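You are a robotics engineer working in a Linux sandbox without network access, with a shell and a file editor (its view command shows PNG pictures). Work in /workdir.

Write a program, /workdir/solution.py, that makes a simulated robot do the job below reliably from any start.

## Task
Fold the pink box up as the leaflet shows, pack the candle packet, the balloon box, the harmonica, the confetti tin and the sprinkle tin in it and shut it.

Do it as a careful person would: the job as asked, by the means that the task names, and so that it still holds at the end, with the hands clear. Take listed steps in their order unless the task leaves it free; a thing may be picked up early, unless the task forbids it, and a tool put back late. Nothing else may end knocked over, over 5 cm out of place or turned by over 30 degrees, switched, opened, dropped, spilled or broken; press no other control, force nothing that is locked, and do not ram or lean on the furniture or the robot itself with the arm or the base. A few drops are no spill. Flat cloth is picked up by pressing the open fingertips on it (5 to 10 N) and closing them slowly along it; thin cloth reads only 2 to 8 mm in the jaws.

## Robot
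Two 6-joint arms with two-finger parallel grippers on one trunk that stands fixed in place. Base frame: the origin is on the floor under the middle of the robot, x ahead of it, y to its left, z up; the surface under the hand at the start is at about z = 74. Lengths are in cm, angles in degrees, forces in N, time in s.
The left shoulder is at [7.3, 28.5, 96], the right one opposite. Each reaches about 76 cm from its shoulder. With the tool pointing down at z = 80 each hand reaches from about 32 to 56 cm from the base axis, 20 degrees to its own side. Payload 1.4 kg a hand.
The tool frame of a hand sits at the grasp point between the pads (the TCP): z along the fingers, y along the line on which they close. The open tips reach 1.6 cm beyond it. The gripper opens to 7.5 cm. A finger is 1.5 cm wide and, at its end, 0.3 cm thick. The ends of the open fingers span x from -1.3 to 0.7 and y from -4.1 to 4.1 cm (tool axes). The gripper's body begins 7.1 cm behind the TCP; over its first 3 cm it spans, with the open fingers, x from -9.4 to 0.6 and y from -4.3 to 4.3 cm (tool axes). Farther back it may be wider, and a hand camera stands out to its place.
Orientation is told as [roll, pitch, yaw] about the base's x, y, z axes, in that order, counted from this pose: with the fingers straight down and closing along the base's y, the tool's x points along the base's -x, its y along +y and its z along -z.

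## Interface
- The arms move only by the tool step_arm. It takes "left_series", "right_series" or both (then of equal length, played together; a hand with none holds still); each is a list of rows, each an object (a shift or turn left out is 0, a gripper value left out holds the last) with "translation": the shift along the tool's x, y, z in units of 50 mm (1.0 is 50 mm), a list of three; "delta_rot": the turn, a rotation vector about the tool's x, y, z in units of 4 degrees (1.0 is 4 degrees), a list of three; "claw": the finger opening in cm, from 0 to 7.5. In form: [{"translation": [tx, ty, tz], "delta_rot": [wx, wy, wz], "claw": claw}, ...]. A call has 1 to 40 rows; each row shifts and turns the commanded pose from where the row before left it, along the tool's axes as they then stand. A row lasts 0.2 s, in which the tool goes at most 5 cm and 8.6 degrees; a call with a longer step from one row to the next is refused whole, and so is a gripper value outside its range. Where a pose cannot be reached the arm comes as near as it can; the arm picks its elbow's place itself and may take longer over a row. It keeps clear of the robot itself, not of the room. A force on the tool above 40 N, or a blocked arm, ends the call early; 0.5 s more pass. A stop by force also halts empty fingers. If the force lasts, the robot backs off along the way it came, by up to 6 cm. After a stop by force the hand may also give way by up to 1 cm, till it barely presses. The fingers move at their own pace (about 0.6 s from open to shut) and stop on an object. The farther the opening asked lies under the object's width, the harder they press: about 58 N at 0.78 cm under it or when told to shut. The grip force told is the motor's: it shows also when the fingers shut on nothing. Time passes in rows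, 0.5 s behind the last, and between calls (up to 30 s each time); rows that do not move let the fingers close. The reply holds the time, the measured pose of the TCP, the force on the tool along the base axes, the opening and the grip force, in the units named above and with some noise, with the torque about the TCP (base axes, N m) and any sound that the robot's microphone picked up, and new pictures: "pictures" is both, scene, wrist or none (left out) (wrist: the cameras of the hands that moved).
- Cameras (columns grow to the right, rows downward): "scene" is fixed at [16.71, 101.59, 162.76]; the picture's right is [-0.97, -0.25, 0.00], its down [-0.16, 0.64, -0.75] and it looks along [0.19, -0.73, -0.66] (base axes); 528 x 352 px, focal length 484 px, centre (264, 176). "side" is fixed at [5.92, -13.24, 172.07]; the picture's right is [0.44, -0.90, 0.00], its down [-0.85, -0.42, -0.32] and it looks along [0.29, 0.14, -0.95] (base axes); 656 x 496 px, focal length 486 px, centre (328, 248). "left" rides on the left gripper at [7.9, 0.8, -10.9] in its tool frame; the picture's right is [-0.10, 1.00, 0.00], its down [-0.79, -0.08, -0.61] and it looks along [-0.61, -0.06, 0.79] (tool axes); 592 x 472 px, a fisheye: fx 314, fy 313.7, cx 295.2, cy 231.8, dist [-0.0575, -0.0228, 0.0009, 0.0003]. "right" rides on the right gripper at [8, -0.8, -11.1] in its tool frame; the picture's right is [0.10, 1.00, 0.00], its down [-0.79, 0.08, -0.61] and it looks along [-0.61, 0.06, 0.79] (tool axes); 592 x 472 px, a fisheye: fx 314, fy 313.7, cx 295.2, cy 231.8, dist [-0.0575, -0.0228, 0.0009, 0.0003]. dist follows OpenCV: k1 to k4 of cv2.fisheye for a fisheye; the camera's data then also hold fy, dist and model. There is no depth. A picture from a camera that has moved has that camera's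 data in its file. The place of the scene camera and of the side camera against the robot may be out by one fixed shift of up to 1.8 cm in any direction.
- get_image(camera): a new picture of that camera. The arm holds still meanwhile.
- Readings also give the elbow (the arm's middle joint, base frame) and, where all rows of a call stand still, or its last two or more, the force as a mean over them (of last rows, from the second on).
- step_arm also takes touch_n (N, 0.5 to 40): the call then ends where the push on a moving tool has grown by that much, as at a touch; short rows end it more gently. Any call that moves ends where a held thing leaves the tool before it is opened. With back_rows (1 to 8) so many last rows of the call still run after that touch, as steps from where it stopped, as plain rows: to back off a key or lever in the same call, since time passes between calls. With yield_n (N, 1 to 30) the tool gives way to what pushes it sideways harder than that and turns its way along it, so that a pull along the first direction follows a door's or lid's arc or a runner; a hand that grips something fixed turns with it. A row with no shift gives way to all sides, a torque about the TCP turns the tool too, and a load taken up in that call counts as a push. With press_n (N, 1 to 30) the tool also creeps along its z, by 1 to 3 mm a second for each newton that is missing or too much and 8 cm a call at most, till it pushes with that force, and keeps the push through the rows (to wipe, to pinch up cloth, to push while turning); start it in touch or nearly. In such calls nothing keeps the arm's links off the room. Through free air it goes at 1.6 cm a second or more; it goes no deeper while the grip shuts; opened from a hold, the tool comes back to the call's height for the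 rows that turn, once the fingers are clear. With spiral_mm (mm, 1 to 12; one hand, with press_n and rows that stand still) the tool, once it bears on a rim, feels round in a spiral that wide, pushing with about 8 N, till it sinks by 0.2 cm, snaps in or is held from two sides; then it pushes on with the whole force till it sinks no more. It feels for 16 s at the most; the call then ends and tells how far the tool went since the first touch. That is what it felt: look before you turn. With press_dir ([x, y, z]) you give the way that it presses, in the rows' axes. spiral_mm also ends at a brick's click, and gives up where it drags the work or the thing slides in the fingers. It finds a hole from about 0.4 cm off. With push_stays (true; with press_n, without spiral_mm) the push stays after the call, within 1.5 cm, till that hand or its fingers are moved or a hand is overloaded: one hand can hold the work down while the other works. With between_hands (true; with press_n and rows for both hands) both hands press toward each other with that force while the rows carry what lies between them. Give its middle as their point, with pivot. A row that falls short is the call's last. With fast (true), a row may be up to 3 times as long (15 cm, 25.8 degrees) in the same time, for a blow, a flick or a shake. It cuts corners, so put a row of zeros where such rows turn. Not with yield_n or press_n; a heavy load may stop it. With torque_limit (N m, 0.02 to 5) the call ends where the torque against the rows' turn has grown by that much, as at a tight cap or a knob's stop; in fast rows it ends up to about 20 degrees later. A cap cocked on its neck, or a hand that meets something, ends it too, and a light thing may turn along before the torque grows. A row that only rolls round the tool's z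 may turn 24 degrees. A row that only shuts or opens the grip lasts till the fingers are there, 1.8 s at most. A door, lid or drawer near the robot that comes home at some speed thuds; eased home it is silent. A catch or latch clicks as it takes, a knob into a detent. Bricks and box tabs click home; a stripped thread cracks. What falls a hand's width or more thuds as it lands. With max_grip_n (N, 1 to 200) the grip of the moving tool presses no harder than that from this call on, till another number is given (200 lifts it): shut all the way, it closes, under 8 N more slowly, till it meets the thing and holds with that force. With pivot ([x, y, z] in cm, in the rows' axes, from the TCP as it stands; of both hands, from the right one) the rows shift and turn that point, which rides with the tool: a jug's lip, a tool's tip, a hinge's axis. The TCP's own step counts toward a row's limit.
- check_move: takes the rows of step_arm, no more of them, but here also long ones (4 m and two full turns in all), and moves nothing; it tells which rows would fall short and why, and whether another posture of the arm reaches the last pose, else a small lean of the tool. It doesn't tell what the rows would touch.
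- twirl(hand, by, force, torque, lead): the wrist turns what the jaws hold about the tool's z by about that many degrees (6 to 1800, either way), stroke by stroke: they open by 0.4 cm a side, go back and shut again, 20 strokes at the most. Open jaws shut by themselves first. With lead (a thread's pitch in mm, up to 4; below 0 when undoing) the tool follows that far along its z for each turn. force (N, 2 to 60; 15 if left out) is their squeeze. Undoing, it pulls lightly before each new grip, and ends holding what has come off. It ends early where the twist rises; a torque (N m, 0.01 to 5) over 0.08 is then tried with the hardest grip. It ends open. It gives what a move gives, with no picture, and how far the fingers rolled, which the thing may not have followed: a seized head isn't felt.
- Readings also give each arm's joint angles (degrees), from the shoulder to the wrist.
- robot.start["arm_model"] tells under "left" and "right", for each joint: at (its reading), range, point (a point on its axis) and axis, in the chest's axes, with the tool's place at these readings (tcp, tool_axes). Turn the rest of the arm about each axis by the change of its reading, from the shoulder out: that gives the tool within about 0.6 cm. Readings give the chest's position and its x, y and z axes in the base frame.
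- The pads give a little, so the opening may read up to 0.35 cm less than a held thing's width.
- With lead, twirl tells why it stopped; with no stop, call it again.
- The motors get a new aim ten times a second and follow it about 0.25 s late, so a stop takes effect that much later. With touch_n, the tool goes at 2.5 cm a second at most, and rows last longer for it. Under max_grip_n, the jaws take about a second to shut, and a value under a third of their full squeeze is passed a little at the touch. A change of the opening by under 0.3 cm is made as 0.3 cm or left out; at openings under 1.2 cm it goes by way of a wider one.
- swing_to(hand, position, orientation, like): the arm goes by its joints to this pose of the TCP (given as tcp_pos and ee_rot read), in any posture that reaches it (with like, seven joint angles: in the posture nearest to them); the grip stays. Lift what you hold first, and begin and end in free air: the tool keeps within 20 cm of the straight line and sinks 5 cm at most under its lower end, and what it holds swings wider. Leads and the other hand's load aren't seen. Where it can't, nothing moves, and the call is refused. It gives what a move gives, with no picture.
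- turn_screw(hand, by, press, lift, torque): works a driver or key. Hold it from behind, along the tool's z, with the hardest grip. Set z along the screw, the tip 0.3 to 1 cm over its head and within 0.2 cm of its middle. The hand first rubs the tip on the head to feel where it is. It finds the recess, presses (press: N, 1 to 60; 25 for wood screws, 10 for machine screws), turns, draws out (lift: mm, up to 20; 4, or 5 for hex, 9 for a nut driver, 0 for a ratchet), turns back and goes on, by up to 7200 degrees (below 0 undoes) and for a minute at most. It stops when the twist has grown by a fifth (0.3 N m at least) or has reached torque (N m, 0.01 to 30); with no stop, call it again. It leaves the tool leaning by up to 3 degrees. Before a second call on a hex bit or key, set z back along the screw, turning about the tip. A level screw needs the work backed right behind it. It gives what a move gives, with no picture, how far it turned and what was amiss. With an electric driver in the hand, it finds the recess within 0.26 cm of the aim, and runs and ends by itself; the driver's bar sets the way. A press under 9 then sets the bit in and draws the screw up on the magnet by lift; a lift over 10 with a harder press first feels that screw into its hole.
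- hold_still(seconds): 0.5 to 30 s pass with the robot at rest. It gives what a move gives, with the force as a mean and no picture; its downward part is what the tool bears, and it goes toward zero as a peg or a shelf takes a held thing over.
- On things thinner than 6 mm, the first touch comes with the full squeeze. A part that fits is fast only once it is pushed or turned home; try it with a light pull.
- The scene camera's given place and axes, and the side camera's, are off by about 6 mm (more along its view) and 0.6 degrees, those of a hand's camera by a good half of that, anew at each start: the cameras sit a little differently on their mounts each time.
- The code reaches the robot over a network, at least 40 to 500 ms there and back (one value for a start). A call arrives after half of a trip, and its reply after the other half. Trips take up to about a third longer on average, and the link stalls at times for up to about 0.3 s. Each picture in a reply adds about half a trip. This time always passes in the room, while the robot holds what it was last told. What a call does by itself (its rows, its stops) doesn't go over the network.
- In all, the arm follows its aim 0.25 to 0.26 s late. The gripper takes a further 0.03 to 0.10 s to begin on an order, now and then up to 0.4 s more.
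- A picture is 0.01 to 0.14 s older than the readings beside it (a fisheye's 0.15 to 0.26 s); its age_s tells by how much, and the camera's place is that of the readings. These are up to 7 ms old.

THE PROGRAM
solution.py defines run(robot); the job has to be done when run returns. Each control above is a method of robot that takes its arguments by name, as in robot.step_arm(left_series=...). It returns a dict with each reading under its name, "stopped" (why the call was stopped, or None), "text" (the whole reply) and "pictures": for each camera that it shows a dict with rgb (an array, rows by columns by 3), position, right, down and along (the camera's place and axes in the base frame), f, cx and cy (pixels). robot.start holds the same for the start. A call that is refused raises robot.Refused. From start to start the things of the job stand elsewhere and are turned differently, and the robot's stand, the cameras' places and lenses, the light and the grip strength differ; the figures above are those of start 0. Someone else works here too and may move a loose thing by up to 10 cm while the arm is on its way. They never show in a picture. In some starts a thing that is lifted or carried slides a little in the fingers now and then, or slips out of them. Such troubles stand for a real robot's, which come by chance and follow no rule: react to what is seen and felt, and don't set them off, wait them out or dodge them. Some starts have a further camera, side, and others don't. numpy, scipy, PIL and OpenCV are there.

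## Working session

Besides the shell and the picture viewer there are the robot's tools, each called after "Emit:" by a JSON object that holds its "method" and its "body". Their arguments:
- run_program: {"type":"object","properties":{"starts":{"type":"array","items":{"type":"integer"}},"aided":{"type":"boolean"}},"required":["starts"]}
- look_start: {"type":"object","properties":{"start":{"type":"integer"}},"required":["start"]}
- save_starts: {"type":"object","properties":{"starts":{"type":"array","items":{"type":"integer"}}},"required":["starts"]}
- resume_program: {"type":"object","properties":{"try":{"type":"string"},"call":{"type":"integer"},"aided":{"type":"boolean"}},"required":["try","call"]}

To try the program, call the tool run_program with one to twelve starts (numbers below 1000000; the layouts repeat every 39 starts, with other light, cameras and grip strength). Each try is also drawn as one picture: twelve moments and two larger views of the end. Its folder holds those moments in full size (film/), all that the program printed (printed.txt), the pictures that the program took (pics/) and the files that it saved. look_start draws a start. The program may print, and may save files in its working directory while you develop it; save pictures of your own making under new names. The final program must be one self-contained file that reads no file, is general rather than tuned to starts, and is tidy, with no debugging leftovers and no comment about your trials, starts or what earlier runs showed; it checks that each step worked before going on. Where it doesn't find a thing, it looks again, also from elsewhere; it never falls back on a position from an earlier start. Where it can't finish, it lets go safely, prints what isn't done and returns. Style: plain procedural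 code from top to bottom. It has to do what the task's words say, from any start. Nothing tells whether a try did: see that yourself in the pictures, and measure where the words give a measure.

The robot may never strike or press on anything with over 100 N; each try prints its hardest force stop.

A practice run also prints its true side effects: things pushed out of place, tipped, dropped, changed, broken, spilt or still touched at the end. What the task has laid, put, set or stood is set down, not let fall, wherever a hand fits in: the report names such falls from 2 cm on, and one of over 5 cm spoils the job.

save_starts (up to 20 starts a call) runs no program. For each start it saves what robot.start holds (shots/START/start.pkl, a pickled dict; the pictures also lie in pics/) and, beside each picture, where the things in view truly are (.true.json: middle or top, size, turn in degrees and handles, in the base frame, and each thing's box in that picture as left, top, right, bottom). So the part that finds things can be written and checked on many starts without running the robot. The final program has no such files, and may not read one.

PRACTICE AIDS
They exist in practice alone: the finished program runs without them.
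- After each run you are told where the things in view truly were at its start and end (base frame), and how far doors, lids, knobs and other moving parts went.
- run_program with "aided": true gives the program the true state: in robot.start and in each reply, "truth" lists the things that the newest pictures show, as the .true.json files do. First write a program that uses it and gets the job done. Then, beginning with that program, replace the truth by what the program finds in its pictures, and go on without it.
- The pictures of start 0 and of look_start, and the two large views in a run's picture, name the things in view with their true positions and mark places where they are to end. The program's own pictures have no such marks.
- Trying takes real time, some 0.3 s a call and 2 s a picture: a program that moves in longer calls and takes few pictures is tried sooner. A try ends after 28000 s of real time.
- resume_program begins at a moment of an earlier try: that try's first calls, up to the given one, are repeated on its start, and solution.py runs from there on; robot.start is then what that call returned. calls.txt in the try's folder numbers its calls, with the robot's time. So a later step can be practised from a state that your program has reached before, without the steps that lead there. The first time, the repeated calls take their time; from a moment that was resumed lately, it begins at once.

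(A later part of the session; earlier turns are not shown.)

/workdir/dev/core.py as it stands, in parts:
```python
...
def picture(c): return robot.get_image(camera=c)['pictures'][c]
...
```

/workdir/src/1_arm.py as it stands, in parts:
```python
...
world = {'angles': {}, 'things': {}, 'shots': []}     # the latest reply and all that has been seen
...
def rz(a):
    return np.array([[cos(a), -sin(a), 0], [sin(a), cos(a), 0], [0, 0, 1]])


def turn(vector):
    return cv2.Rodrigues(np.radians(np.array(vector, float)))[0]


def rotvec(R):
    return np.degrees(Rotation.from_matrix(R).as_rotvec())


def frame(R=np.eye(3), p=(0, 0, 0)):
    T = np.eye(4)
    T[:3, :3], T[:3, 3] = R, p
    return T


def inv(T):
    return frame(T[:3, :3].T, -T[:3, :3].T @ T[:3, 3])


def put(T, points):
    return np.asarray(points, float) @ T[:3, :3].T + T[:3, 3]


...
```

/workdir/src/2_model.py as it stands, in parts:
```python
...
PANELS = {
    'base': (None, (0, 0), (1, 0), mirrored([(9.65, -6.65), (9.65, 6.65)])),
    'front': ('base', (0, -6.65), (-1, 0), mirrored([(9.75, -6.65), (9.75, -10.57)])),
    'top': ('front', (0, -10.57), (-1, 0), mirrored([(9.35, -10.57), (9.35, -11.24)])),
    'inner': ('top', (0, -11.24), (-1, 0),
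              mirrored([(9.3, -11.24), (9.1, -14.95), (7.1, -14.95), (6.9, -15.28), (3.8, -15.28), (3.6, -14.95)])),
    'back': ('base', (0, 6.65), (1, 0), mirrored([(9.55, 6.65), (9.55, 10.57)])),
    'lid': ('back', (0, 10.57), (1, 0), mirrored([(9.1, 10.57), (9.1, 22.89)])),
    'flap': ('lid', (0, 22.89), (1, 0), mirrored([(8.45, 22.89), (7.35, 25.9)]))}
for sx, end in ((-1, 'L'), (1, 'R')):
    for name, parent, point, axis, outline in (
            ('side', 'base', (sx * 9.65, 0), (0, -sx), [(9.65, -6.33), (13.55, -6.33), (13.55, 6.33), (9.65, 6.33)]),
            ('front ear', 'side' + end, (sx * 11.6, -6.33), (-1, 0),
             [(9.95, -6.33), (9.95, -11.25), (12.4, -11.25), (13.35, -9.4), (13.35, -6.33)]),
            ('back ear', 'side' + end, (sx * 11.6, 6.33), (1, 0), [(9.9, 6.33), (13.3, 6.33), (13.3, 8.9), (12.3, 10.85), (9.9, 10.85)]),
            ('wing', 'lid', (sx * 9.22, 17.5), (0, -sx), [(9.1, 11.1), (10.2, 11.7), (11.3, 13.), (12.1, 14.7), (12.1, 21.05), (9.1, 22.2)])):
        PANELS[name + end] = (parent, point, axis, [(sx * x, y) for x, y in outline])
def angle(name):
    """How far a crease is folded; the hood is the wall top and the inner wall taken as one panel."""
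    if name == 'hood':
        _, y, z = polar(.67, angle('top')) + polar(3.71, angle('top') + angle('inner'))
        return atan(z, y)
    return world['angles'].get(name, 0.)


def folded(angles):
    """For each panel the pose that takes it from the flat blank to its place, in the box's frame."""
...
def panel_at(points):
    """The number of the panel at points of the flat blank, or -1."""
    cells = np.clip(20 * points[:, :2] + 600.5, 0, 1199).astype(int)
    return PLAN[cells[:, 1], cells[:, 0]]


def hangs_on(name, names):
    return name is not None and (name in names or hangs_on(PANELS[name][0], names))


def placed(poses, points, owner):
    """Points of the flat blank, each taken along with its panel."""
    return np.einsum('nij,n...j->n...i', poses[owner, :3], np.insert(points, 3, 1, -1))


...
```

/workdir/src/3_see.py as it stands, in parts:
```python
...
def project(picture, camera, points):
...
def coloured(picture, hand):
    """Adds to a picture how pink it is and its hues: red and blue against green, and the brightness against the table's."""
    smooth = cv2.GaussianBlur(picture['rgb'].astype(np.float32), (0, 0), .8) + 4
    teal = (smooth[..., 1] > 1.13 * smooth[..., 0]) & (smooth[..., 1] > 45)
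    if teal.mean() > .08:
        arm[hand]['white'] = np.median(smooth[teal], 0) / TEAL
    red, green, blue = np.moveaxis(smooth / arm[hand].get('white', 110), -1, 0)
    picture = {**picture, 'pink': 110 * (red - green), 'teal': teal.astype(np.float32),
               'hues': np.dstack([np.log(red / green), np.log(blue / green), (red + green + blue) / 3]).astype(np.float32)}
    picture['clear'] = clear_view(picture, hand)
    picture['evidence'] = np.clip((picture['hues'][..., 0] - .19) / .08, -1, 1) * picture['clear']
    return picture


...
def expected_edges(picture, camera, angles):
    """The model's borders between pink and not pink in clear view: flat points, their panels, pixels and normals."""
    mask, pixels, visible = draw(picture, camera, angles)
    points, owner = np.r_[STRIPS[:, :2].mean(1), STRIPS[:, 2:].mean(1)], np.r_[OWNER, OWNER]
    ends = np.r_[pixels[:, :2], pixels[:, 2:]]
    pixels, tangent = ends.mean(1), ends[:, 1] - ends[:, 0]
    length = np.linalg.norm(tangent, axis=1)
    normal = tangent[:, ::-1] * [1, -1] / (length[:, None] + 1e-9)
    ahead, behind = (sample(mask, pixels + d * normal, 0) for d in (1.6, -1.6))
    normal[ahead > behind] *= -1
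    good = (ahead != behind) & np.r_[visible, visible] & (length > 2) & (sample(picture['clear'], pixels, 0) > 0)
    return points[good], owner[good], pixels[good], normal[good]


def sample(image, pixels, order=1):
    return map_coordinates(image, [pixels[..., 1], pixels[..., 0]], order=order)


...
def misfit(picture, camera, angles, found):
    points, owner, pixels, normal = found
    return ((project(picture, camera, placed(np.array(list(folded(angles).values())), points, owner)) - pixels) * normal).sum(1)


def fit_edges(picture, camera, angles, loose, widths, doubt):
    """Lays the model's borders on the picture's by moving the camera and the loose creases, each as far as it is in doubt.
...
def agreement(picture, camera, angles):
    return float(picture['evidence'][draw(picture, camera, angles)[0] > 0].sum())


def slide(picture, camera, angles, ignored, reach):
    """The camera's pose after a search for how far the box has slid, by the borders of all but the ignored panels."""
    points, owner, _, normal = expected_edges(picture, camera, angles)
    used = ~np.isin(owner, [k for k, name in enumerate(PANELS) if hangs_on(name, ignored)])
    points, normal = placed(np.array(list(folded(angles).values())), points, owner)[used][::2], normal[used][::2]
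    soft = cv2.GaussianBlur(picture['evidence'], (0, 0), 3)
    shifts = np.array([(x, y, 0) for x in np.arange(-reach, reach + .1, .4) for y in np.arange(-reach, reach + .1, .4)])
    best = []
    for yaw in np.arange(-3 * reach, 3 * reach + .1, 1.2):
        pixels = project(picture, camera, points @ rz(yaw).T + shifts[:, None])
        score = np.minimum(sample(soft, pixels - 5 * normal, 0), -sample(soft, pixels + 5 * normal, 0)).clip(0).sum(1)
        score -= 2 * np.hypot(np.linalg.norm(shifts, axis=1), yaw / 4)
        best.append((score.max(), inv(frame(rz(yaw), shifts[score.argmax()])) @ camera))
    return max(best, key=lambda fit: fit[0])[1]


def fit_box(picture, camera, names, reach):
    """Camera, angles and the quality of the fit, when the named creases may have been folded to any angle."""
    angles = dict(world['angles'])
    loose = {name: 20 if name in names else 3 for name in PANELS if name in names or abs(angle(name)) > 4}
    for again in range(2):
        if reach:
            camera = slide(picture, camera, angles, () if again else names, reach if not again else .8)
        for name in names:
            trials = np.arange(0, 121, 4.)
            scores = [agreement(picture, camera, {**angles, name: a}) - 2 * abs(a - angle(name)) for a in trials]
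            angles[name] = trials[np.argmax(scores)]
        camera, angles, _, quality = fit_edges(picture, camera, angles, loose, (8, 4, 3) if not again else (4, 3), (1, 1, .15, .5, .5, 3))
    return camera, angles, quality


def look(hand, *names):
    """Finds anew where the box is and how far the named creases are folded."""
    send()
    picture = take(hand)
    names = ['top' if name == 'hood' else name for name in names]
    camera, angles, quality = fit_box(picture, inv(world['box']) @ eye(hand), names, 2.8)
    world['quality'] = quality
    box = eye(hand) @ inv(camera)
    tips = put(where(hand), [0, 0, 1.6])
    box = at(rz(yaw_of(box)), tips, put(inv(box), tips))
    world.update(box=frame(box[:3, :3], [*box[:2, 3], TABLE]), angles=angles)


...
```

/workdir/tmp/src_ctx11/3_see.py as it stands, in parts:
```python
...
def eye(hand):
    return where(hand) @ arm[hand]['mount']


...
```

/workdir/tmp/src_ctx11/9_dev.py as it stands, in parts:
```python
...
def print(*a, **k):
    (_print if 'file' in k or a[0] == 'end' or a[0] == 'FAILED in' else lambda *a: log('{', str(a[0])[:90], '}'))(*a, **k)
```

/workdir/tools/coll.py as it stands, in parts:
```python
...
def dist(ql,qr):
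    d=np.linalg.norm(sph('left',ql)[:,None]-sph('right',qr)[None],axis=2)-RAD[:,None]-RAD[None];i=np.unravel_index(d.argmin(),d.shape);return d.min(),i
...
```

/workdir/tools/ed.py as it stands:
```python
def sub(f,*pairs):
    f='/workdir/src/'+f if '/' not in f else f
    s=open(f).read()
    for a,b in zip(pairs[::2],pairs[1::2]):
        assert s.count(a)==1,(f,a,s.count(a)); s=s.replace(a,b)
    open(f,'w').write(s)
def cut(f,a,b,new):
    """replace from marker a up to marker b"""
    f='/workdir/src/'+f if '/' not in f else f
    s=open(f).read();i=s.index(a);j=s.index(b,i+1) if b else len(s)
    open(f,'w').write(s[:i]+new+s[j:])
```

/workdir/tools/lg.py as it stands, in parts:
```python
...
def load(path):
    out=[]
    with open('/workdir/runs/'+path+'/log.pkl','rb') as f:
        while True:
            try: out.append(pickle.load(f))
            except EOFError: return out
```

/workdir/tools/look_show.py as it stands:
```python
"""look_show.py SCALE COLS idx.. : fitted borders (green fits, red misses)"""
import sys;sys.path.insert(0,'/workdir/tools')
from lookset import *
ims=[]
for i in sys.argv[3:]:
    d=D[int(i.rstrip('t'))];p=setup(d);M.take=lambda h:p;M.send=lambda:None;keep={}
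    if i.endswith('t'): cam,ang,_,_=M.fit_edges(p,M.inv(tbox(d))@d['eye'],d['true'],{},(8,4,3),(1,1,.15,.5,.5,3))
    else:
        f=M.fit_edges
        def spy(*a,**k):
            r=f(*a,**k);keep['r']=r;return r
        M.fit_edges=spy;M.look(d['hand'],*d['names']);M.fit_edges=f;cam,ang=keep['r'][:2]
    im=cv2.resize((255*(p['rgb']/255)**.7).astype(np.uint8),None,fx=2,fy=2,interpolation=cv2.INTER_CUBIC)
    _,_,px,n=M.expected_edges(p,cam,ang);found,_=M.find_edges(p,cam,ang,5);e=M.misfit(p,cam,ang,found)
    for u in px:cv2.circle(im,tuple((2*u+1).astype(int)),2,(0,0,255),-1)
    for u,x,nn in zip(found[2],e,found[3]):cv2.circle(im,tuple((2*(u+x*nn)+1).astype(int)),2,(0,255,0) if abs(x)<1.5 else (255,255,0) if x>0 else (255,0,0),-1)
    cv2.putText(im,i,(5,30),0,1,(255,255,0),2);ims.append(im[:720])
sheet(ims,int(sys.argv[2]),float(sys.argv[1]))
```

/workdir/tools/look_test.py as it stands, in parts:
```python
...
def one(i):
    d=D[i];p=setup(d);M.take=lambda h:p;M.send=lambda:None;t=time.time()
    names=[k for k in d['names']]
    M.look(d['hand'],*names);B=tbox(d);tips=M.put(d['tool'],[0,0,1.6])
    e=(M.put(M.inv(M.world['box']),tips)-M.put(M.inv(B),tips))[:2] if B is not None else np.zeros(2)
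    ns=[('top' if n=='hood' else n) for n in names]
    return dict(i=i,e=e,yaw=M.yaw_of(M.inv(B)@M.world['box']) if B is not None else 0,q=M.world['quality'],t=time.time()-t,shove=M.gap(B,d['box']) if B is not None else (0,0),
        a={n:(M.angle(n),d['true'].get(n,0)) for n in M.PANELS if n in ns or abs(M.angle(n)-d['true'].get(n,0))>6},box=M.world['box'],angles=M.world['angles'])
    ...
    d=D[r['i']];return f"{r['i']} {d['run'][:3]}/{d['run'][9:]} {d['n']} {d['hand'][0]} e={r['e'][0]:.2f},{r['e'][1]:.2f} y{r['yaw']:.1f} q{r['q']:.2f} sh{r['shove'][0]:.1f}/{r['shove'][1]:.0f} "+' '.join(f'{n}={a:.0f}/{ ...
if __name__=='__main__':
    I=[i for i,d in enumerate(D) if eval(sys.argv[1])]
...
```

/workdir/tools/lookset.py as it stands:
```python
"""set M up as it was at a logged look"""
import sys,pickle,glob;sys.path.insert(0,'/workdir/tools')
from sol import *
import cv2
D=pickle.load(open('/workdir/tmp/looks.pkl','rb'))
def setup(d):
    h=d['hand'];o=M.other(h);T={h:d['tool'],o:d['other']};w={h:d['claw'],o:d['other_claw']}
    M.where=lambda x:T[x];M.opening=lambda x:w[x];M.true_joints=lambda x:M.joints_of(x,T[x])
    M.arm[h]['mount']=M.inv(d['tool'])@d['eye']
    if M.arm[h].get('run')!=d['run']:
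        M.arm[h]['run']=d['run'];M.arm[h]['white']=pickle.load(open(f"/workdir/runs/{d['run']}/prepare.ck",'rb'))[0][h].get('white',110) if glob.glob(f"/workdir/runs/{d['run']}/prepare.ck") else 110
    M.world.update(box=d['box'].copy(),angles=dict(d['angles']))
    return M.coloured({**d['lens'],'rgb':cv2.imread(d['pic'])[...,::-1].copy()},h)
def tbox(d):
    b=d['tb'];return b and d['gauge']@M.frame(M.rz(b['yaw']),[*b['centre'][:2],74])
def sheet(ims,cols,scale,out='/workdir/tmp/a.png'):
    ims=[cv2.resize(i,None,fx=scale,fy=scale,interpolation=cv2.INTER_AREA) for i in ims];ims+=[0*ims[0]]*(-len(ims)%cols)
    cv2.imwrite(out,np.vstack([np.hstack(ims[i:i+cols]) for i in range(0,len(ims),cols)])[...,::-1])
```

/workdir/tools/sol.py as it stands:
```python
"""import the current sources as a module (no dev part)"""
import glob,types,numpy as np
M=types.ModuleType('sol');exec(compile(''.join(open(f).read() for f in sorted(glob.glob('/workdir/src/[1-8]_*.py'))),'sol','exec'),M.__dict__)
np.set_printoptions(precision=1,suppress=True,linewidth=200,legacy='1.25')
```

View /workdir/tmp/a.png

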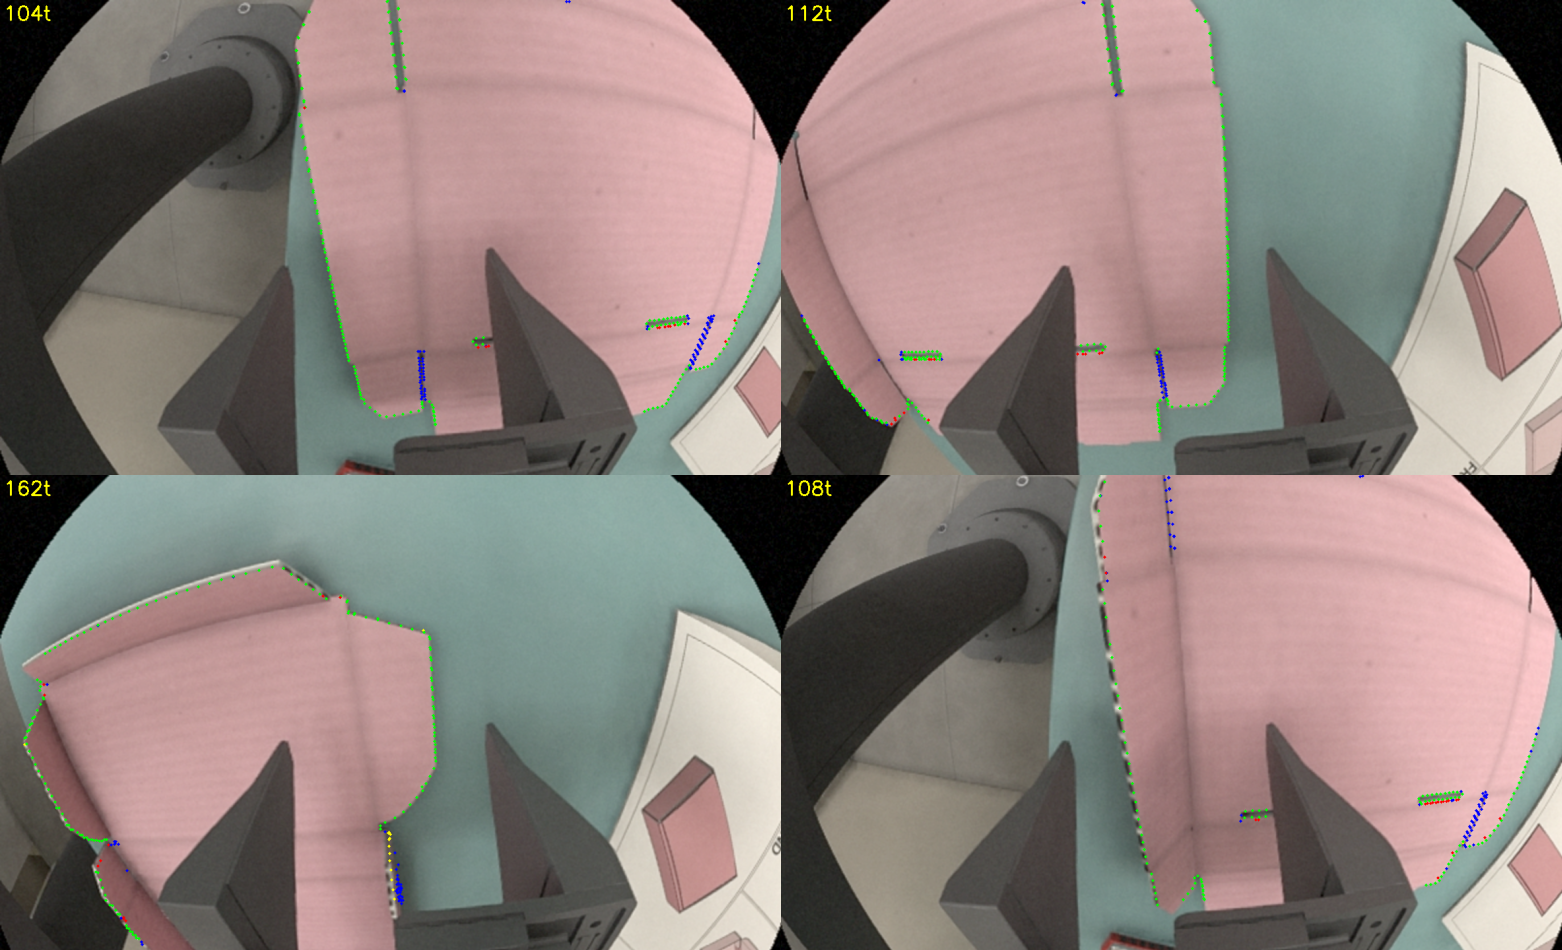

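```bash
cd /workdir && cat > tmp/ba.py <<'E'
import sys,time;sys.path.insert(0,'/workdir/tools')
from lookset import *
from multiprocessing import Pool
def one(i):
    d=D[i];B=tbox(d)
    if B is None or d['tb']['tilt']>1 or len(d['fresh'])<9: return None
    p=setup(d);c0=M.inv(B)@d['eye']
    cam,ang,found,q=M.fit_edges(p,c0,d['true'],{},(10,6,4,3,3),(1,1,1,2,2,3))
    tip=M.put(M.inv(d['eye'])@d['tool'],[0,0,1.6])
    return dict(i=i,cam=cam,c0=c0,q=q,found=found,err=M.misfit(p,cam,ang,found),dt=M.put(cam,tip)-M.put(c0,tip),dr=M.rotvec(cam[:3,:3]@c0[:3,:3].T))
if __name__=='__main__':
    with Pool(2) as P:R=[r for r in P.map(one,range(len(D)),8) if r]
    pickle.dump(R,open('/workdir/tmp/ba.pkl','wb'))
    np.set_printoptions(precision=2)
    print(len(R))
    for run in sorted({D[r['i']]['run'] for r in R}):
        S=[r for r in R if D[r['i']]['run']==run and r['q']>.5]
        if len(S)>9:
            X=np.array([np.r_[r['cam'][:3,3]-r['c0'][:3,3],r['dt'],r['dr']] for r in S]);print(run,len(S),'mean',X.mean(0),'sd',X.std(0))
E
export OMP_NUM_THREADS=1 OPENBLAS_NUM_THREADS=1; time python tmp/ba.py
```

```text
multiprocessing.pool.RemoteTraceback: 
"""
Traceback (most recent call last):
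  File "/workdir/tmp/ba.py", line 5, in one
    d=D[i];B=tbox(d)
             ~~~~^^^
  File "/workdir/tools/lookset.py", line 15, in tbox
    b=d['tb'];return b and d['gauge']@M.frame(M.rz(b['yaw']),[*b['centre'][:2],74])
                           ~~~~~~~~~~^~~~~~~~~~~~~~~~~~~~~~~~~~~~~~~~~~~~~~~~~~~~~~
ValueError: matmul: Input operand 0 does not have enough dimensions (has 0, gufunc core with signature (n?,k),(k,m?)->(n?,m?) requires 1)
"""

The above exception was the direct cause of the following exception:

Traceback (most recent call last):
  File "/workdir/tmp/ba.py", line 12, in <module>
    with Pool(2) as P:R=[r for r in P.map(one,range(len(D)),8) if r]
                                    ~~~~~^^^^^^^^^^^^^^^^^^^^^
ValueError: matmul: Input operand 0 does not have enough dimensions (has 0, gufunc core with signature (n?,k),(k,m?)->(n?,m?) requires 1)

real	0m12.665s
user	0m24.168s
sys	0m0.336s
```

```bash
cd /workdir && sed -i "s|b=d\['tb'\];return b and d\['gauge'\]@|b=d['tb'];return b and (np.eye(4) if d['gauge'] is None else d['gauge'])@|" tools/lookset.py; export OMP_NUM_THREADS=1 OPENBLAS_NUM_THREADS=1; time python tmp/ba.py; python - <<'E'
import sys;sys.path.insert(0,'/workdir/tools')
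from lookset import *
import collections
R=pickle.load(open('/workdir/tmp/ba.pkl','rb'));acc=collections.defaultdict(list)
for r in R:
    if r['q']<.55: continue
    pts,own,px,n=r['found']
    for P,o,e in zip(pts,own,r['err']): acc[(o,*np.round(P,2))].append(e)
im=np.full((900,1300,3),255,np.uint8)
for k,v in acc.items():
    if len(v)<8: continue
    e=np.median(v);u=(int(330+650*(k[3]<.1)+k[1]*21),int(560-k[2]*21));c=int(min(255,abs(e)*200))
    cv2.circle(im,u,5,(255,255-c,255-c) if e>0 else (255-c,255-c,255),-1);cv2.circle(im,u,5,(150,150,150),1)
cv2.imwrite('/workdir/tmp/a.png',im[...,::-1])
E
```

```text
527
116_start11 13 mean [-0.05 -0.23  0.06  0.05 -0.15  0.01  0.44 -0.45 -0.16] sd [0.1  0.15 0.18 0.09 0.06 0.12 0.46 0.19 0.25]
116_start23 35 mean [-0.17  0.07  0.32 -0.11 -0.1   0.19 -0.74 -0.28  0.01] sd [0.06 0.25 0.07 0.03 0.12 0.06 0.66 0.19 0.3 ]
116_start3 49 mean [-0.1  -0.14  0.13 -0.01 -0.09  0.09  0.21 -0.4   0.03] sd [0.26 0.21 0.14 0.22 0.13 0.1  0.59 0.39 0.27]
116_start32 88 mean [-0.1  -0.06  0.03 -0.07 -0.08  0.02 -0.08 -0.09  0.06] sd [0.25 0.24 0.22 0.17 0.17 0.17 0.57 0.49 0.36]
117_start1 14 mean [ 0.08 -0.25  0.11  0.12 -0.16  0.08  0.44 -0.41 -0.33] sd [0.1  0.07 0.16 0.05 0.07 0.1  0.27 0.2  0.39]
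117_start10 59 mean [ 0.05  0.08  0.08  0.05  0.02  0.03 -0.11  0.05 -0.38] sd [0.46 0.25 0.16 0.38 0.19 0.16 0.34 0.44 0.36]
117_start13 50 mean [-0.09 -0.04  0.12 -0.05 -0.04  0.06 -0.   -0.17 -0.24] sd [0.15 0.26 0.14 0.12 0.14 0.13 0.64 0.36 0.34]
117_start15 42 mean [-0.04 -0.03  0.14 -0.   -0.02  0.08 -0.03 -0.11  0.08] sd [0.15 0.22 0.11 0.12 0.11 0.09 0.59 0.37 0.31]
117_start2 12 mean [ 0.07 -0.14  0.12  0.1  -0.07  0.06  0.32 -0.12 -0.01] sd [0.14 0.16 0.15 0.12 0.1  0.12 0.41 0.1  0.33]
117_start23 43 mean [-0.21 -0.01  0.17 -0.13 -0.06  0.13 -0.26 -0.32 -0.02] sd [0.21 0.24 0.15 0.18 0.14 0.11 0.58 0.37 0.39]
117_start31 73 mean [-0.33  0.15  0.01 -0.23  0.15  0.01  0.01 -0.43 -0.25] sd [0.21 0.21 0.21 0.16 0.15 0.16 0.53 0.43 0.35]
117_start33 11 mean [-0.09 -0.18  0.24 -0.04 -0.11  0.14  0.39 -0.2  -0.24] sd [0.2  0.23 0.1  0.14 0.07 0.07 0.75 0.12 0.22]
real	0m13.485s
user	0m25.470s
sys	0m0.743s
```

View /workdir/tmp/a.png

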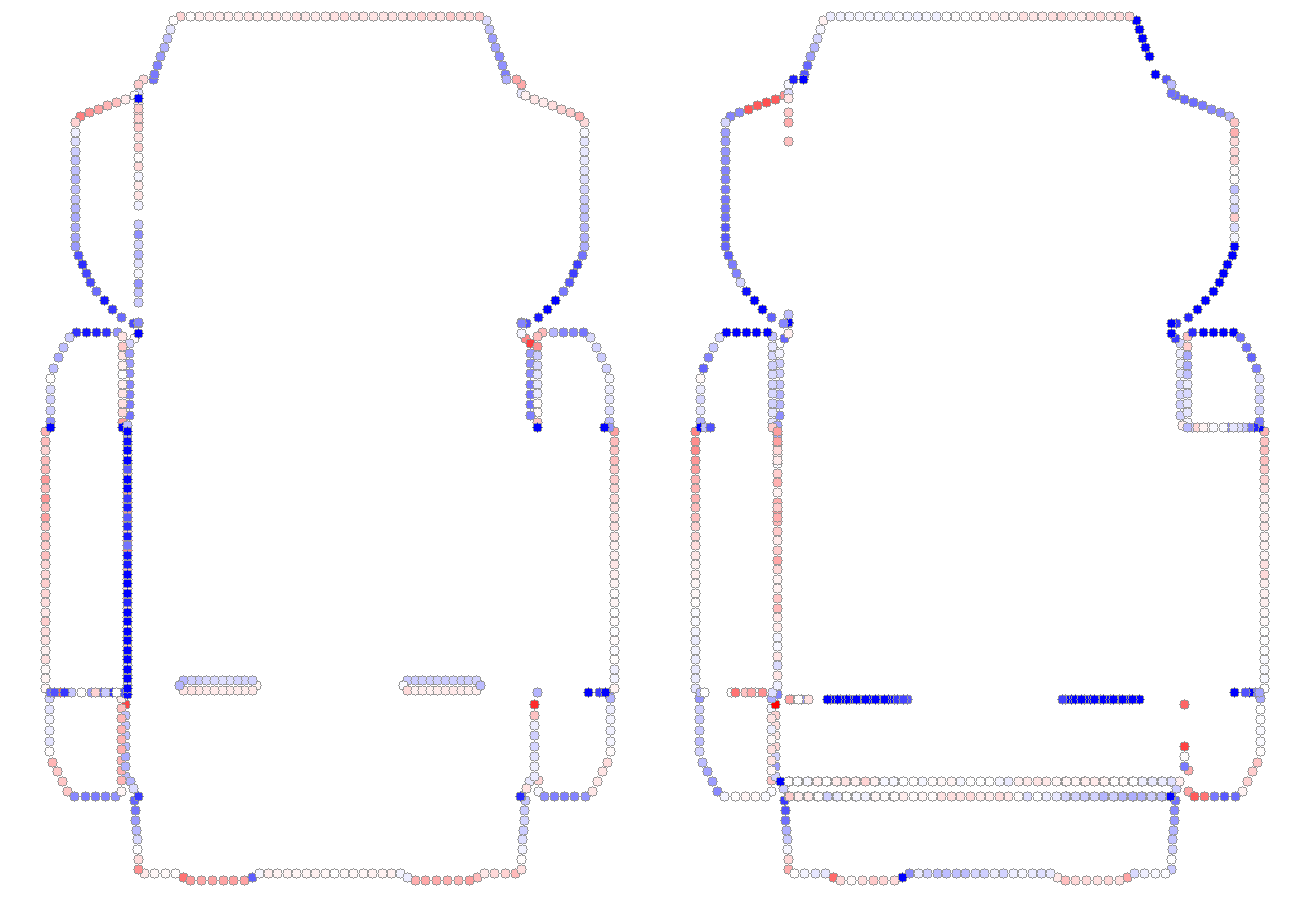

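```bash
cd /workdir && cat > tmp/ba2.py <<'E'
import sys,time;sys.path.insert(0,'/workdir/tools')
from lookset import *
R=[r for r in pickle.load(open('/workdir/tmp/ba.pkl','rb')) if r['q']>.5]
names=list(M.PANELS);base=lambda n:n.rstrip('LR')
# vertices (abs x) tied by mirror
V={};segs=[]
for n in names:
    o=M.PANELS[n][3];ids=[V.setdefault((base(n),abs(x),y),len(V)) for x,y in o];segs.append((np.array(o),np.array(ids)))
H=['front','top','inner','back','lid','flap','side','front ear','back ear','wing'];nv=2*len(V);n=nv+len(H)+6
A=np.zeros((n,n));b=np.zeros(n);P0=dict(M.PANELS);tot=[]
for r in R:
    d=D[r['i']];lens=d['lens'];pts,own,px,nr=r['found'];ang=d['true'];cam=r['cam']
    f=lambda p=pts,c=cam:M.misfit(lens,c,ang,(p,own,px,nr));e=f()
    gx,gy,gz=[(f(pts+1e-3*v)-e)*1e3 for v in np.eye(3)];J=np.zeros((len(e),n));use=np.ones(len(e),bool)
    for i,(p,k) in enumerate(zip(pts,own)):
        o,ids=segs[k];a=o;bb=np.roll(o,-1,0);t=np.clip(((p[:2]-a)*(bb-a)).sum(1)/((bb-a)**2).sum(1),0,1);dist=np.linalg.norm(a+t[:,None]*(bb-a)-p[:2],axis=1);s=dist.argmin()
        if dist[s]>.02:
            J[i,-3 if p[1]>-5.8 else -4 if p[1]<-6.15 else -5 if abs(p[0])<5 else -6]=gy[i] if abs(p[1]+5.97)>.15 else gx[i]*np.sign(p[0]);J[i,-1]=gz[i];continue
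        dv=(bb[s]-a[s]);nn=np.array([dv[1],-dv[0],0])/np.linalg.norm(dv)
        if (M.panel_at(np.array([p+.08*nn,p-.08*nn]))>=0).all(): use[i]=False
        for v,w,c in ((ids[s],1-t[s],a[s]),(ids[(s+1)%len(o)],t[s],bb[s])):
            J[i,2*v]+=w*gx[i]*np.sign(c[0]);J[i,2*v+1]+=w*gy[i]
        J[i,-1 if p[2]>.1 else -2]=gz[i]
    for j,h in enumerate(H):
        for m in names:
            if base(m)==h:
                par,pt,ax,o=P0[m];dv=np.array([np.sign(pt[0]),0]) if ax[0]==0 else np.array([0,np.sign(pt[1])]);M.PANELS[m]=(par,tuple(pt+1e-3*dv),ax,o)
        J[:,nv+j]=(f()-e)*1e3;M.PANELS.update(P0)
    C=np.array([(f(c=M.frame(M.turn(x[3:])@cam[:3,:3],cam[:3,3]+x[:3]))-e)*1e3 for x in np.eye(6)*1e-3]).T
    w=np.sqrt(use/(1+(e/1.2)**2));J*=w[:,None];C*=w[:,None];e=e*w
    Q=np.linalg.inv(C.T@C+np.diag([0,0,4,1,1,0]))
    A+=J.T@J-J.T@C@Q@C.T@J;b+=J.T@e-J.T@C@Q@C.T@e;tot.append((e@e,use.sum()))
x=-np.linalg.solve(A+np.eye(n)*3000,b);S=np.sum(tot,0);print('rms',np.sqrt(S[0]/S[1]),np.sqrt((S[0]+2*b@x+x@A@x)/S[1]))
last=None
for (nme,X,Y),v in V.items():
    if nme!=last:print('\n'+nme,end=': ');last=nme
    print('(%.2f,%.2f)%+.2f%+.2f'%(X,Y,x[2*v],x[2*v+1]),end=' ')
print('\n',{h:round(x[nv+j],2) for j,h in enumerate(H)},'slot xo,xi,ylo,yhi; z0,zT',np.round(x[-6:],2).tolist())
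E
python tmp/ba2.py
```

```text
rms 0.4618179695511383 0.32754885639674874

base: (9.65,-6.65)+0.02-0.00 (9.65,6.65)+0.01+0.00 
front: (9.75,-6.65)-0.02-0.00 (9.75,-10.57)+0.01-0.04 
top: (9.35,-10.57)-0.00-0.00 (9.35,-11.24)-0.00-0.00 
inner: (9.30,-11.24)+0.04-0.00 (9.10,-14.95)-0.04+0.04 (7.10,-14.95)-0.05+0.03 (6.90,-15.28)-0.05+0.06 (3.80,-15.28)-0.04+0.06 (3.60,-14.95)-0.04+0.03 
back: (9.55,6.65)+0.05+0.00 (9.55,10.57)+0.03+0.02 
lid: (9.10,10.57)+0.07-0.00 (9.10,22.89)+0.11-0.00 
flap: (8.45,22.89)+0.14+0.05 (7.35,25.90)+0.11-0.03 
side: (9.65,-6.33)-0.00-0.04 (13.55,-6.33)-0.02-0.00 (13.55,6.33)-0.04+0.00 (9.65,6.33)-0.00-0.00 
front ear: (9.95,-6.33)-0.00-0.00 (9.95,-11.25)-0.00-0.09 (12.40,-11.25)-0.05-0.06 (13.35,-9.40)-0.02+0.04 (13.35,-6.33)-0.00+0.00 
back ear: (9.90,6.33)+0.02-0.00 (13.30,6.33)+0.03-0.00 (13.30,8.90)+0.01+0.04 (12.30,10.85)+0.02+0.10 (9.90,10.85)+0.01+0.06 
wing: (9.10,11.10)+0.03-0.05 (10.20,11.70)+0.11-0.09 (11.30,13.00)+0.11-0.06 (12.10,14.70)+0.13-0.08 (12.10,21.05)+0.10-0.06 (9.10,22.20)-0.00-0.01 
 {'front': -0.03, 'top': -0.06, 'inner': -0.04, 'back': 0.0, 'lid': 0.02, 'flap': -0.09, 'side': -0.03, 'front ear': -0.04, 'back ear': -0.0, 'wing': -0.03} slot xo,xi,ylo,yhi; z0,zT [-0.04, -0.01, 0.01, -0.01, 0.02, 0.01]
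```

```bash
cd /workdir && python - <<'E'
import sys;sys.path.insert(0,'tools')
from ed import *
sub('2_model.py',"[(9.3, -11.24), (9.1, -14.95), (7.1, -14.95), (6.9, -15.28), (3.8, -15.28), (3.6, -14.95)]","[(9.34, -11.24), (9.06, -14.92), (7.05, -14.92), (6.85, -15.23), (3.76, -15.23), (3.56, -14.92)]",
"[(9.55, 6.65), (9.55, 10.57)]","[(9.59, 6.65), (9.59, 10.57)]","[(9.1, 10.57), (9.1, 22.89)]","[(9.2, 10.57), (9.2, 22.89)]","[(8.45, 22.89), (7.35, 25.9)]","[(8.6, 22.89), (7.46, 25.88)]",
"(13.55, -6.33), (13.55, 6.33)","(13.52, -6.33), (13.52, 6.33)","(9.95, -11.25), (12.4, -11.25), (13.35, -9.4), (13.35, -6.33)","(9.95, -11.33), (12.35, -11.33), (13.33, -9.36), (13.33, -6.33)",
"[(9.9, 6.33), (13.3, 6.33), (13.3, 8.9), (12.3, 10.85), (9.9, 10.85)]","[(9.92, 6.33), (13.33, 6.33), (13.33, 8.94), (12.33, 10.94), (9.92, 10.94)]",
"[(9.1, 11.1), (10.2, 11.7), (11.3, 13.), (12.1, 14.7), (12.1, 21.05), (9.1, 22.2)]","[(9.2, 11.05), (10.3, 11.6), (11.42, 12.94), (12.22, 14.6), (12.22, 21.), (9.2, 22.17)]")
sub('3_see.py',"(1, 1, .15, .5, .5, 3)","(1, 1, .2, .6, .6, 3)")
E
export OMP_NUM_THREADS=1 OPENBLAS_NUM_THREADS=1; python tmp/ba.py | tail -3; python tmp/ba2.py | cut -c1-260
python - <<'E'
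import sys;sys.path.insert(0,'/workdir/tools')
from ed import *
sub('/workdir/tools/look_test.py',"M.look(d['hand'],*names);B=tbox(d);tips=M.put(d['tool'],[0,0,1.6])\n","M.look(d['hand'],*names);B=tbox(d);tips=M.put(d['tool'],[0,0,1.6])\n    if i in REF: B=d['eye']@M.inv(REF[i])\n",
"def one(i):","REF={r['i']:r['cam'] for r in pickle.load(open('/workdir/tmp/ba.pkl','rb')) if r['q']>.5}\ndef one(i):")
E
python tools/look_test.py "d['step'] in ('raise_sides','crease_hood','crease_lid','fold_front_ears')" .2 5 40
```

```text
117_start23 43 mean [-0.19 -0.07  0.11 -0.11 -0.08  0.09 -0.08 -0.32  0.01] sd [0.18 0.2  0.14 0.17 0.12 0.1  0.46 0.27 0.36]
117_start31 76 mean [-0.35  0.11  0.01 -0.24  0.12  0.02  0.08 -0.46 -0.22] sd [0.16 0.18 0.14 0.14 0.14 0.12 0.27 0.33 0.31]
117_start33 13 mean [-0.15 -0.19  0.17 -0.07 -0.16  0.09  0.19 -0.29 -0.13] sd [0.17 0.22 0.07 0.14 0.08 0.07 0.65 0.1  0.23]
rms 0.3685812839448956 0.3253875481096467

base: (9.65,-6.65)+0.02-0.00 (9.65,6.65)+0.03-0.00 
front: (9.75,-6.65)-0.02-0.00 (9.75,-10.57)+0.01-0.04 
top: (9.35,-10.57)-0.00+0.00 (9.35,-11.24)-0.00+0.00 
inner: (9.34,-11.24)+0.01-0.00 (9.06,-14.92)-0.00+0.01 (7.05,-14.92)-0.01+0.00 (6.85,-15.23)-0.01+0.01 (3.76,-15.23)-0.02+0.01 (3.56,-14.92)-0.02+0.00 
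back: (9.59,6.65)+0.02+0.00 (9.59,10.57)+0.00+0.03 
lid: (9.20,10.57)+0.03-0.00 (9.20,22.89)+0.06+0.00 
flap: (8.60,22.89)+0.05+0.02 (7.46,25.88)+0.05-0.00 
side: (9.65,-6.33)+0.00-0.04 (13.52,-6.33)+0.01-0.00 (13.52,6.33)+0.00+0.00 (9.65,6.33)-0.00-0.00 
front ear: (9.95,-6.33)+0.00+0.00 (9.95,-11.33)-0.00-0.02 (12.35,-11.33)-0.01-0.01 (13.33,-9.36)+0.00+0.00 (13.33,-6.33)+0.02+0.00 
back ear: (9.92,6.33)+0.01+0.00 (13.33,6.33)+0.01-0.00 (13.33,8.94)-0.01+0.01 (12.33,10.94)+0.00+0.02 (9.92,10.94)+0.01-0.00 
wing: (9.20,11.05)-0.00+0.00 (10.30,11.60)+0.04+0.00 (11.42,12.94)+0.03-0.03 (12.22,14.60)+0.05-0.04 (12.22,21.00)+0.03-0.03 (9.20,22.17)-0.00-0.00 
 {'front': -0.03, 'top': -0.06, 'inner': -0.03, 'back': -0.0, 'lid': 0.02, 'flap': -0.1, 'side': -0.03, 'front ear': -0.04, 'back ear': -0.0, 'wing': -0.04} slot xo,xi,ylo,yhi; z0,zT [-0.03, -0.01, 0.0, -0.01, 0.02, 0.0]
396 t 0.2 pos mm [0.2 0.7 5.5] ang [ 0.7  2.5 14.6] q [47.5 54.9 75. ]
31 bad
0 116/11 94 l e=0.01,0.05 y0.0 q0.69 sh0.1/1 sideL=14/0
11 116/11 131 l e=0.02,-0.21 y0.2 q0.48 sh2.7/1 
14 116/23 46 l e=-0.20,-0.26 y-0.2 q0.68 sh0.0/0 
15 116/23 48 l e=-0.19,-0.23 y-0.1 q0.66 sh0.0/0 
16 116/23 54 l e=-0.19,-0.25 y-0.1 q0.66 sh0.1/0 
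160 116/32 336 l e=0.09,0.21 y0.6 q0.77 sh0.4/1 
199 117/0 57 l e=-14.64,-14.48 y-171.6 q0.12 sh13.1/174 sideL=28/0
200 117/1 74 l e=0.01,0.05 y0.0 q0.68 sh0.2/0 sideL=19/0
224 117/10 147 l e=0.01,0.08 y-0.1 q0.78 sh0.3/1 sideR=9/0
283 117/13 115 l e=0.01,-0.45 y0.6 q0.57 sh1.3/1 
338 117/15 144 l e=-0.14,-0.26 y0.3 q0.83 sh0.1/1 
339 117/15 147 l e=-0.21,-0.09 y-0.2 q0.79 sh0.5/0 
374 117/2 73 l e=0.01,0.04 y0.1 q0.69 sh0.2/0 sideL=15/0
383 117/2 106 l e=0.12,-0.37 y-0.5 q0.48 sh2.8/1 
390 117/23 46 l e=-0.18,-0.24 y-0.1 q0.70 sh0.0/0 
391 117/23 48 l e=-0.20,-0.24 y-0.0 q0.65 sh0.0/0 
392 117/23 54 l e=-0.15,-0.18 y-0.2 q0.66 sh0.1/0 
396 117/23 65 l e=-0.17,-0.32 y0.1 q0.61 sh0.0/0 
410 117/23 108 l e=-0.30,-0.19 y0.5 q0.89 sh0.0/0 
438 117/27 57 l e=-25.41,-17.05 y-176.2 q0.23 sh13.9/173 sideL=117/0
460 117/31 152 l e=0.92,0.72 y-0.0 q0.40 sh1.6/1 sideR=2/38
464 117/31 163 l e=0.62,-0.02 y0.1 q0.70 sh0.4/1 sideL=64/55
492 117/31 338 l e=0.04,-0.20 y-0.8 q0.85 sh0.3/1 sideL=82/89
527 117/33 100 l e=-0.03,-0.37 y0.0 q0.48 sh2.4/1 
534 117/8 79 l e=0.02,0.07 y0.1 q0.69 sh0.2/1 sideL=12/0
540 117/8 100 l e=0.13,-0.45 y-0.3 q0.50 sh2.5/1 
541 117/8 102 l e=0.05,-0.39 y-0.2 q0.48 sh0.0/0 
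542 117/8 105 l e=0.10,-0.54 y-0.7 q0.49 sh2.4/0 
543 117/8 107 l e=0.03,-0.49 y-0.5 q0.47 sh0.0/0 
545 117/8 112 l e=0.08,-0.43 y-0.5 q0.49 sh0.0/0 
546 117/8 115 l e=0.14,-0.32 y0.1 q0.49 sh2.3/0 
```

```bash
cd /workdir && python tools/look_show.py .44 3 0 224 460 464 542 283 14 339 410
```

```text
(no output)
```

View /workdir/tmp/a.png

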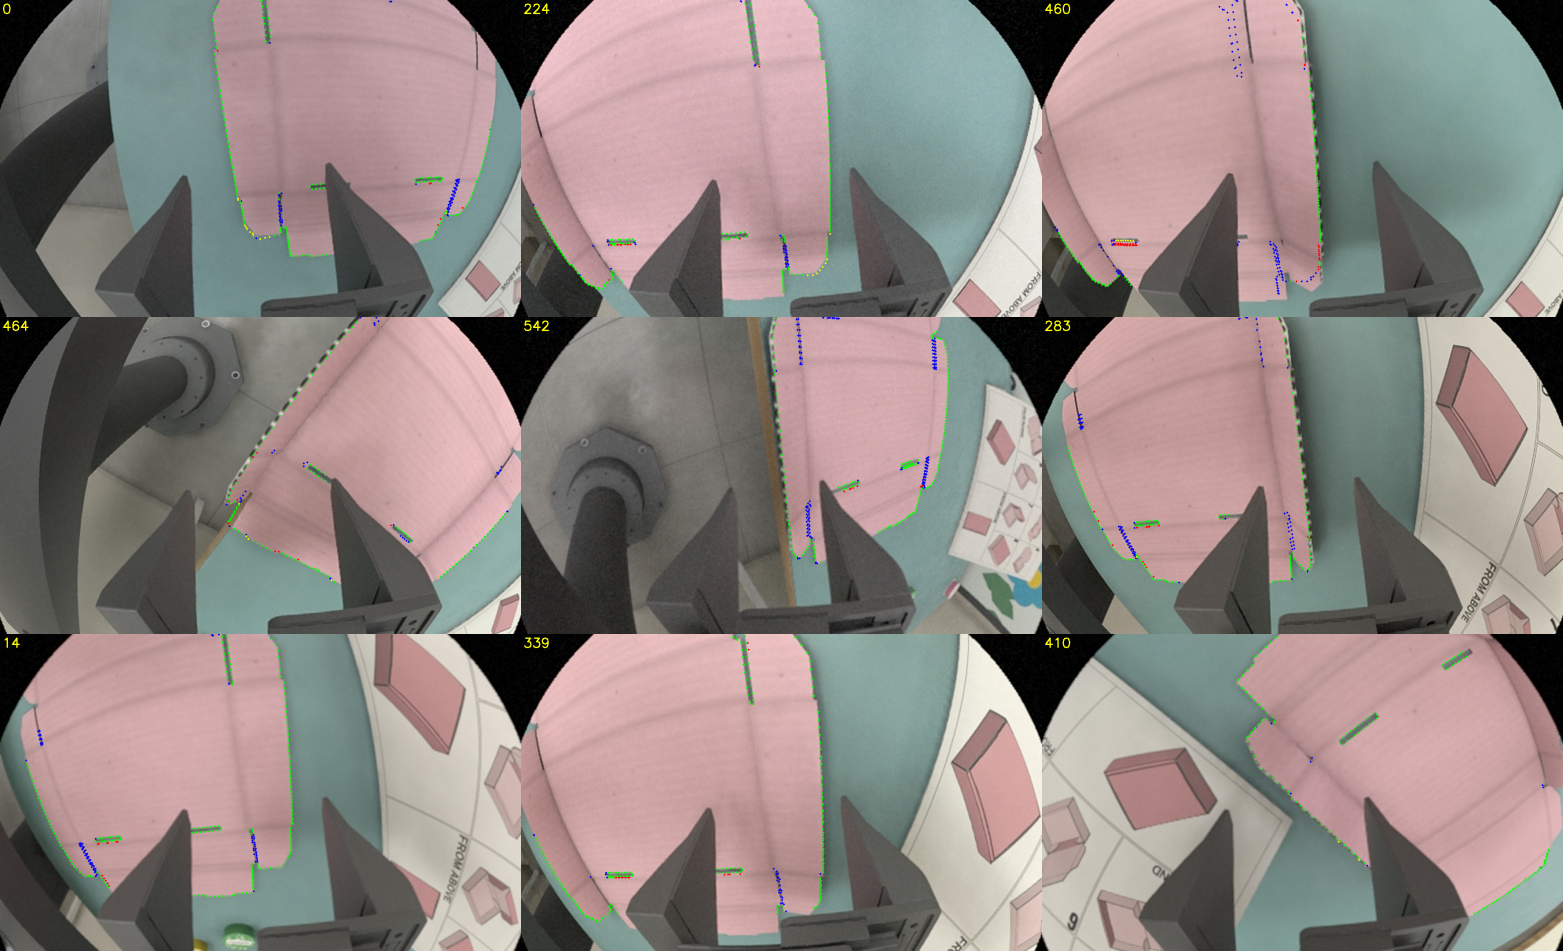

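```bash
cd /workdir && python - <<'E'
import sys;sys.path.insert(0,'tools')
from ed import *
sub('3_see.py',"""    good = (ahead != behind) & np.r_[visible, visible] & (length > 2) & (sample(picture['clear'], pixels, 0) > 0)
""","""    good = (ahead != behind) & (sample(mask, pixels + 3.2 * normal, 0) == 0) & (sample(picture['clear'], pixels, 0) > 0)
    good &= np.r_[visible, visible] & (length > 2)
""")
cut('3_see.py',"def slide(","def look(",'''def slide(picture, camera, angles, reach):
    """The camera's pose after a search for how far the box has slid and turned."""
    points, owner, _, normal = (part[::3] for part in expected_edges(picture, camera, angles))
    points = placed(np.array(list(folded(angles).values())), points, owner)
    steps = np.arange(-reach, reach + .1, .4)
    shifts, fits = np.array([(x, y, 0) for x in steps for y in steps]), []
    for yaw in 3.5 * steps:
        pixels = project(picture, camera, points @ rz(yaw).T + shifts[:, None])
        score = np.minimum(sample(picture['soft'], pixels - 5 * normal, 0), -sample(picture['soft'], pixels + 5 * normal, 0)).clip(0).sum(1)
        score -= np.hypot(np.linalg.norm(shifts, axis=1), yaw / 4)
        fits.append((score.max(), inv(frame(rz(yaw), shifts[score.argmax()])) @ camera))
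    return max(fits, key=lambda fit: fit[0])[1]


def scan(picture, camera, angles, name):
    """The angle of a crease that agrees best with the picture."""
    return max(np.arange(0, 121, 4.), key=lambda a: agreement(picture, camera, {**angles, name: a}) - 2 * abs(a - angle(name)))


def fit_box(picture, camera, names):
    """Camera, angles and the quality of the fit, when the named creases may have been folded to any angle."""
    loose = {name: 20 if name in names else 3 for name in PANELS if name in names or abs(angle(name)) > 4}
    guesses = [{}] + [{name: a} for name in names[:1] for a in (scan(picture, camera, world['angles'], name), *range(8, 100, 15))]
    fits = []
    for guess in guesses:
        angles = {**world['angles'], **guess}
        moved = slide(picture, camera, angles, 3.2)
        moved, angles, _, quality = fit_edges(picture, moved, angles, loose, (8, 5, 3), DOUBT)
        fits.append((agreement(picture, moved, angles), moved, angles, quality))
    _, camera, angles, quality = max(fits, key=lambda fit: fit[KEY])
    for name in names[1:]:
        angles[name] = scan(picture, camera, angles, name)
    camera, angles, _, quality = fit_edges(picture, camera, angles, loose, (5, 3, 3), DOUBT)
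    return camera, angles, quality


''')
sub('3_see.py',", names, 2.8)",", names)","TEAL = ","KEY = 0\nDOUBT = (1, 1, .2, .6, .6, 3)        # how far the camera may be from where it is thought to be, against the box\nTEAL = ",
"* picture['clear']\n","* picture['clear']\n    picture['soft'] = cv2.GaussianBlur(picture['evidence'], (0, 0), 3)\n")
sub('/workdir/tools/look_test.py',"if __name__=='__main__':\n","if __name__=='__main__':\n    import os;exec(os.environ.get('X',''))\n")
sub('/workdir/tmp/ba.py',"def one(i):\n    d=D[i];B=tbox(d)\n","def one(i):\n    d=D[i];B=tbox(d)\n    if d['gauge'] is None: return None\n")
sub('/workdir/tmp/ba.py',"cam,ang,found,q=M.fit_edges(p,c0,d['true'],{},(10,6,4,3,3),(1,1,1,2,2,3))","cam,ang,found,q=M.fit_edges(p,M.slide(p,c0,d['true'],1.2),d['true'],{},(10,6,4,3,3),(1,1,.3,1,1,3))")
E
export OMP_NUM_THREADS=1 OPENBLAS_NUM_THREADS=1; python tmp/ba.py | head -1;  time python tools/look_test.py "d['gauge'] is not None and d['step'] in ('raise_sides','crease_hood','crease_lid','fold_front_ears')" .2 5 40
```

```text
526
394 t 0.6 pos mm [0.2 0.6 8. ] ang [0.8 2.7 7.9] q [63.8 74.5 84.8]
23 bad
14 116/23 46 l e=-0.20,-0.25 y-0.2 q0.83 sh0.0/0 
15 116/23 48 l e=-0.20,-0.23 y-0.1 q0.78 sh0.0/0 
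16 116/23 54 l e=-0.19,-0.26 y-0.1 q0.79 sh0.1/0 
160 116/32 336 l e=0.09,0.24 y0.7 q0.73 sh0.3/1 
200 117/1 74 l e=0.01,0.06 y0.1 q0.82 sh0.2/0 sideL=13/0
201 117/1 76 l e=0.02,0.06 y0.0 q0.79 sh0.3/1 sideL=5/0
283 117/13 115 l e=0.01,-0.45 y0.6 q0.75 sh1.3/1 
338 117/15 144 l e=-0.14,-0.26 y0.3 q0.90 sh0.1/1 
339 117/15 147 l e=-0.21,-0.09 y-0.2 q0.90 sh0.5/0 
375 117/2 75 l e=-0.00,0.10 y0.1 q0.74 sh0.2/0 sideL=20/0
390 117/23 46 l e=-0.17,-0.24 y-0.1 q0.83 sh0.0/0 
391 117/23 48 l e=-0.20,-0.24 y-0.0 q0.78 sh0.0/0 
392 117/23 54 l e=-0.14,-0.20 y-0.2 q0.81 sh0.1/0 
396 117/23 65 l e=-0.17,-0.32 y0.1 q0.82 sh0.0/0 
410 117/23 108 l e=-0.30,-0.19 y0.5 q0.89 sh0.0/0 
464 117/31 163 l e=0.62,-0.03 y0.1 q0.76 sh0.5/1 sideL=64/55
534 117/8 79 l e=0.01,0.07 y0.1 q0.81 sh0.2/1 sideL=9/0
540 117/8 100 l e=-1.32,-0.23 y-1.8 q0.71 sh1.1/1 
542 117/8 105 l e=-1.31,-0.00 y-1.2 q0.71 sh1.1/1 
543 117/8 107 l e=0.06,0.10 y0.2 q0.62 sh0.4/1 sideL=18/29
544 117/8 110 l e=-1.42,-0.14 y-1.5 q0.71 sh1.2/1 
545 117/8 112 l e=-0.76,-0.10 y-1.1 q0.66 sh0.9/1 
546 117/8 115 l e=-1.31,0.02 y-1.1 q0.69 sh1.2/1 
real	2m4.195s
user	4m0.929s
sys	0m0.228s
```

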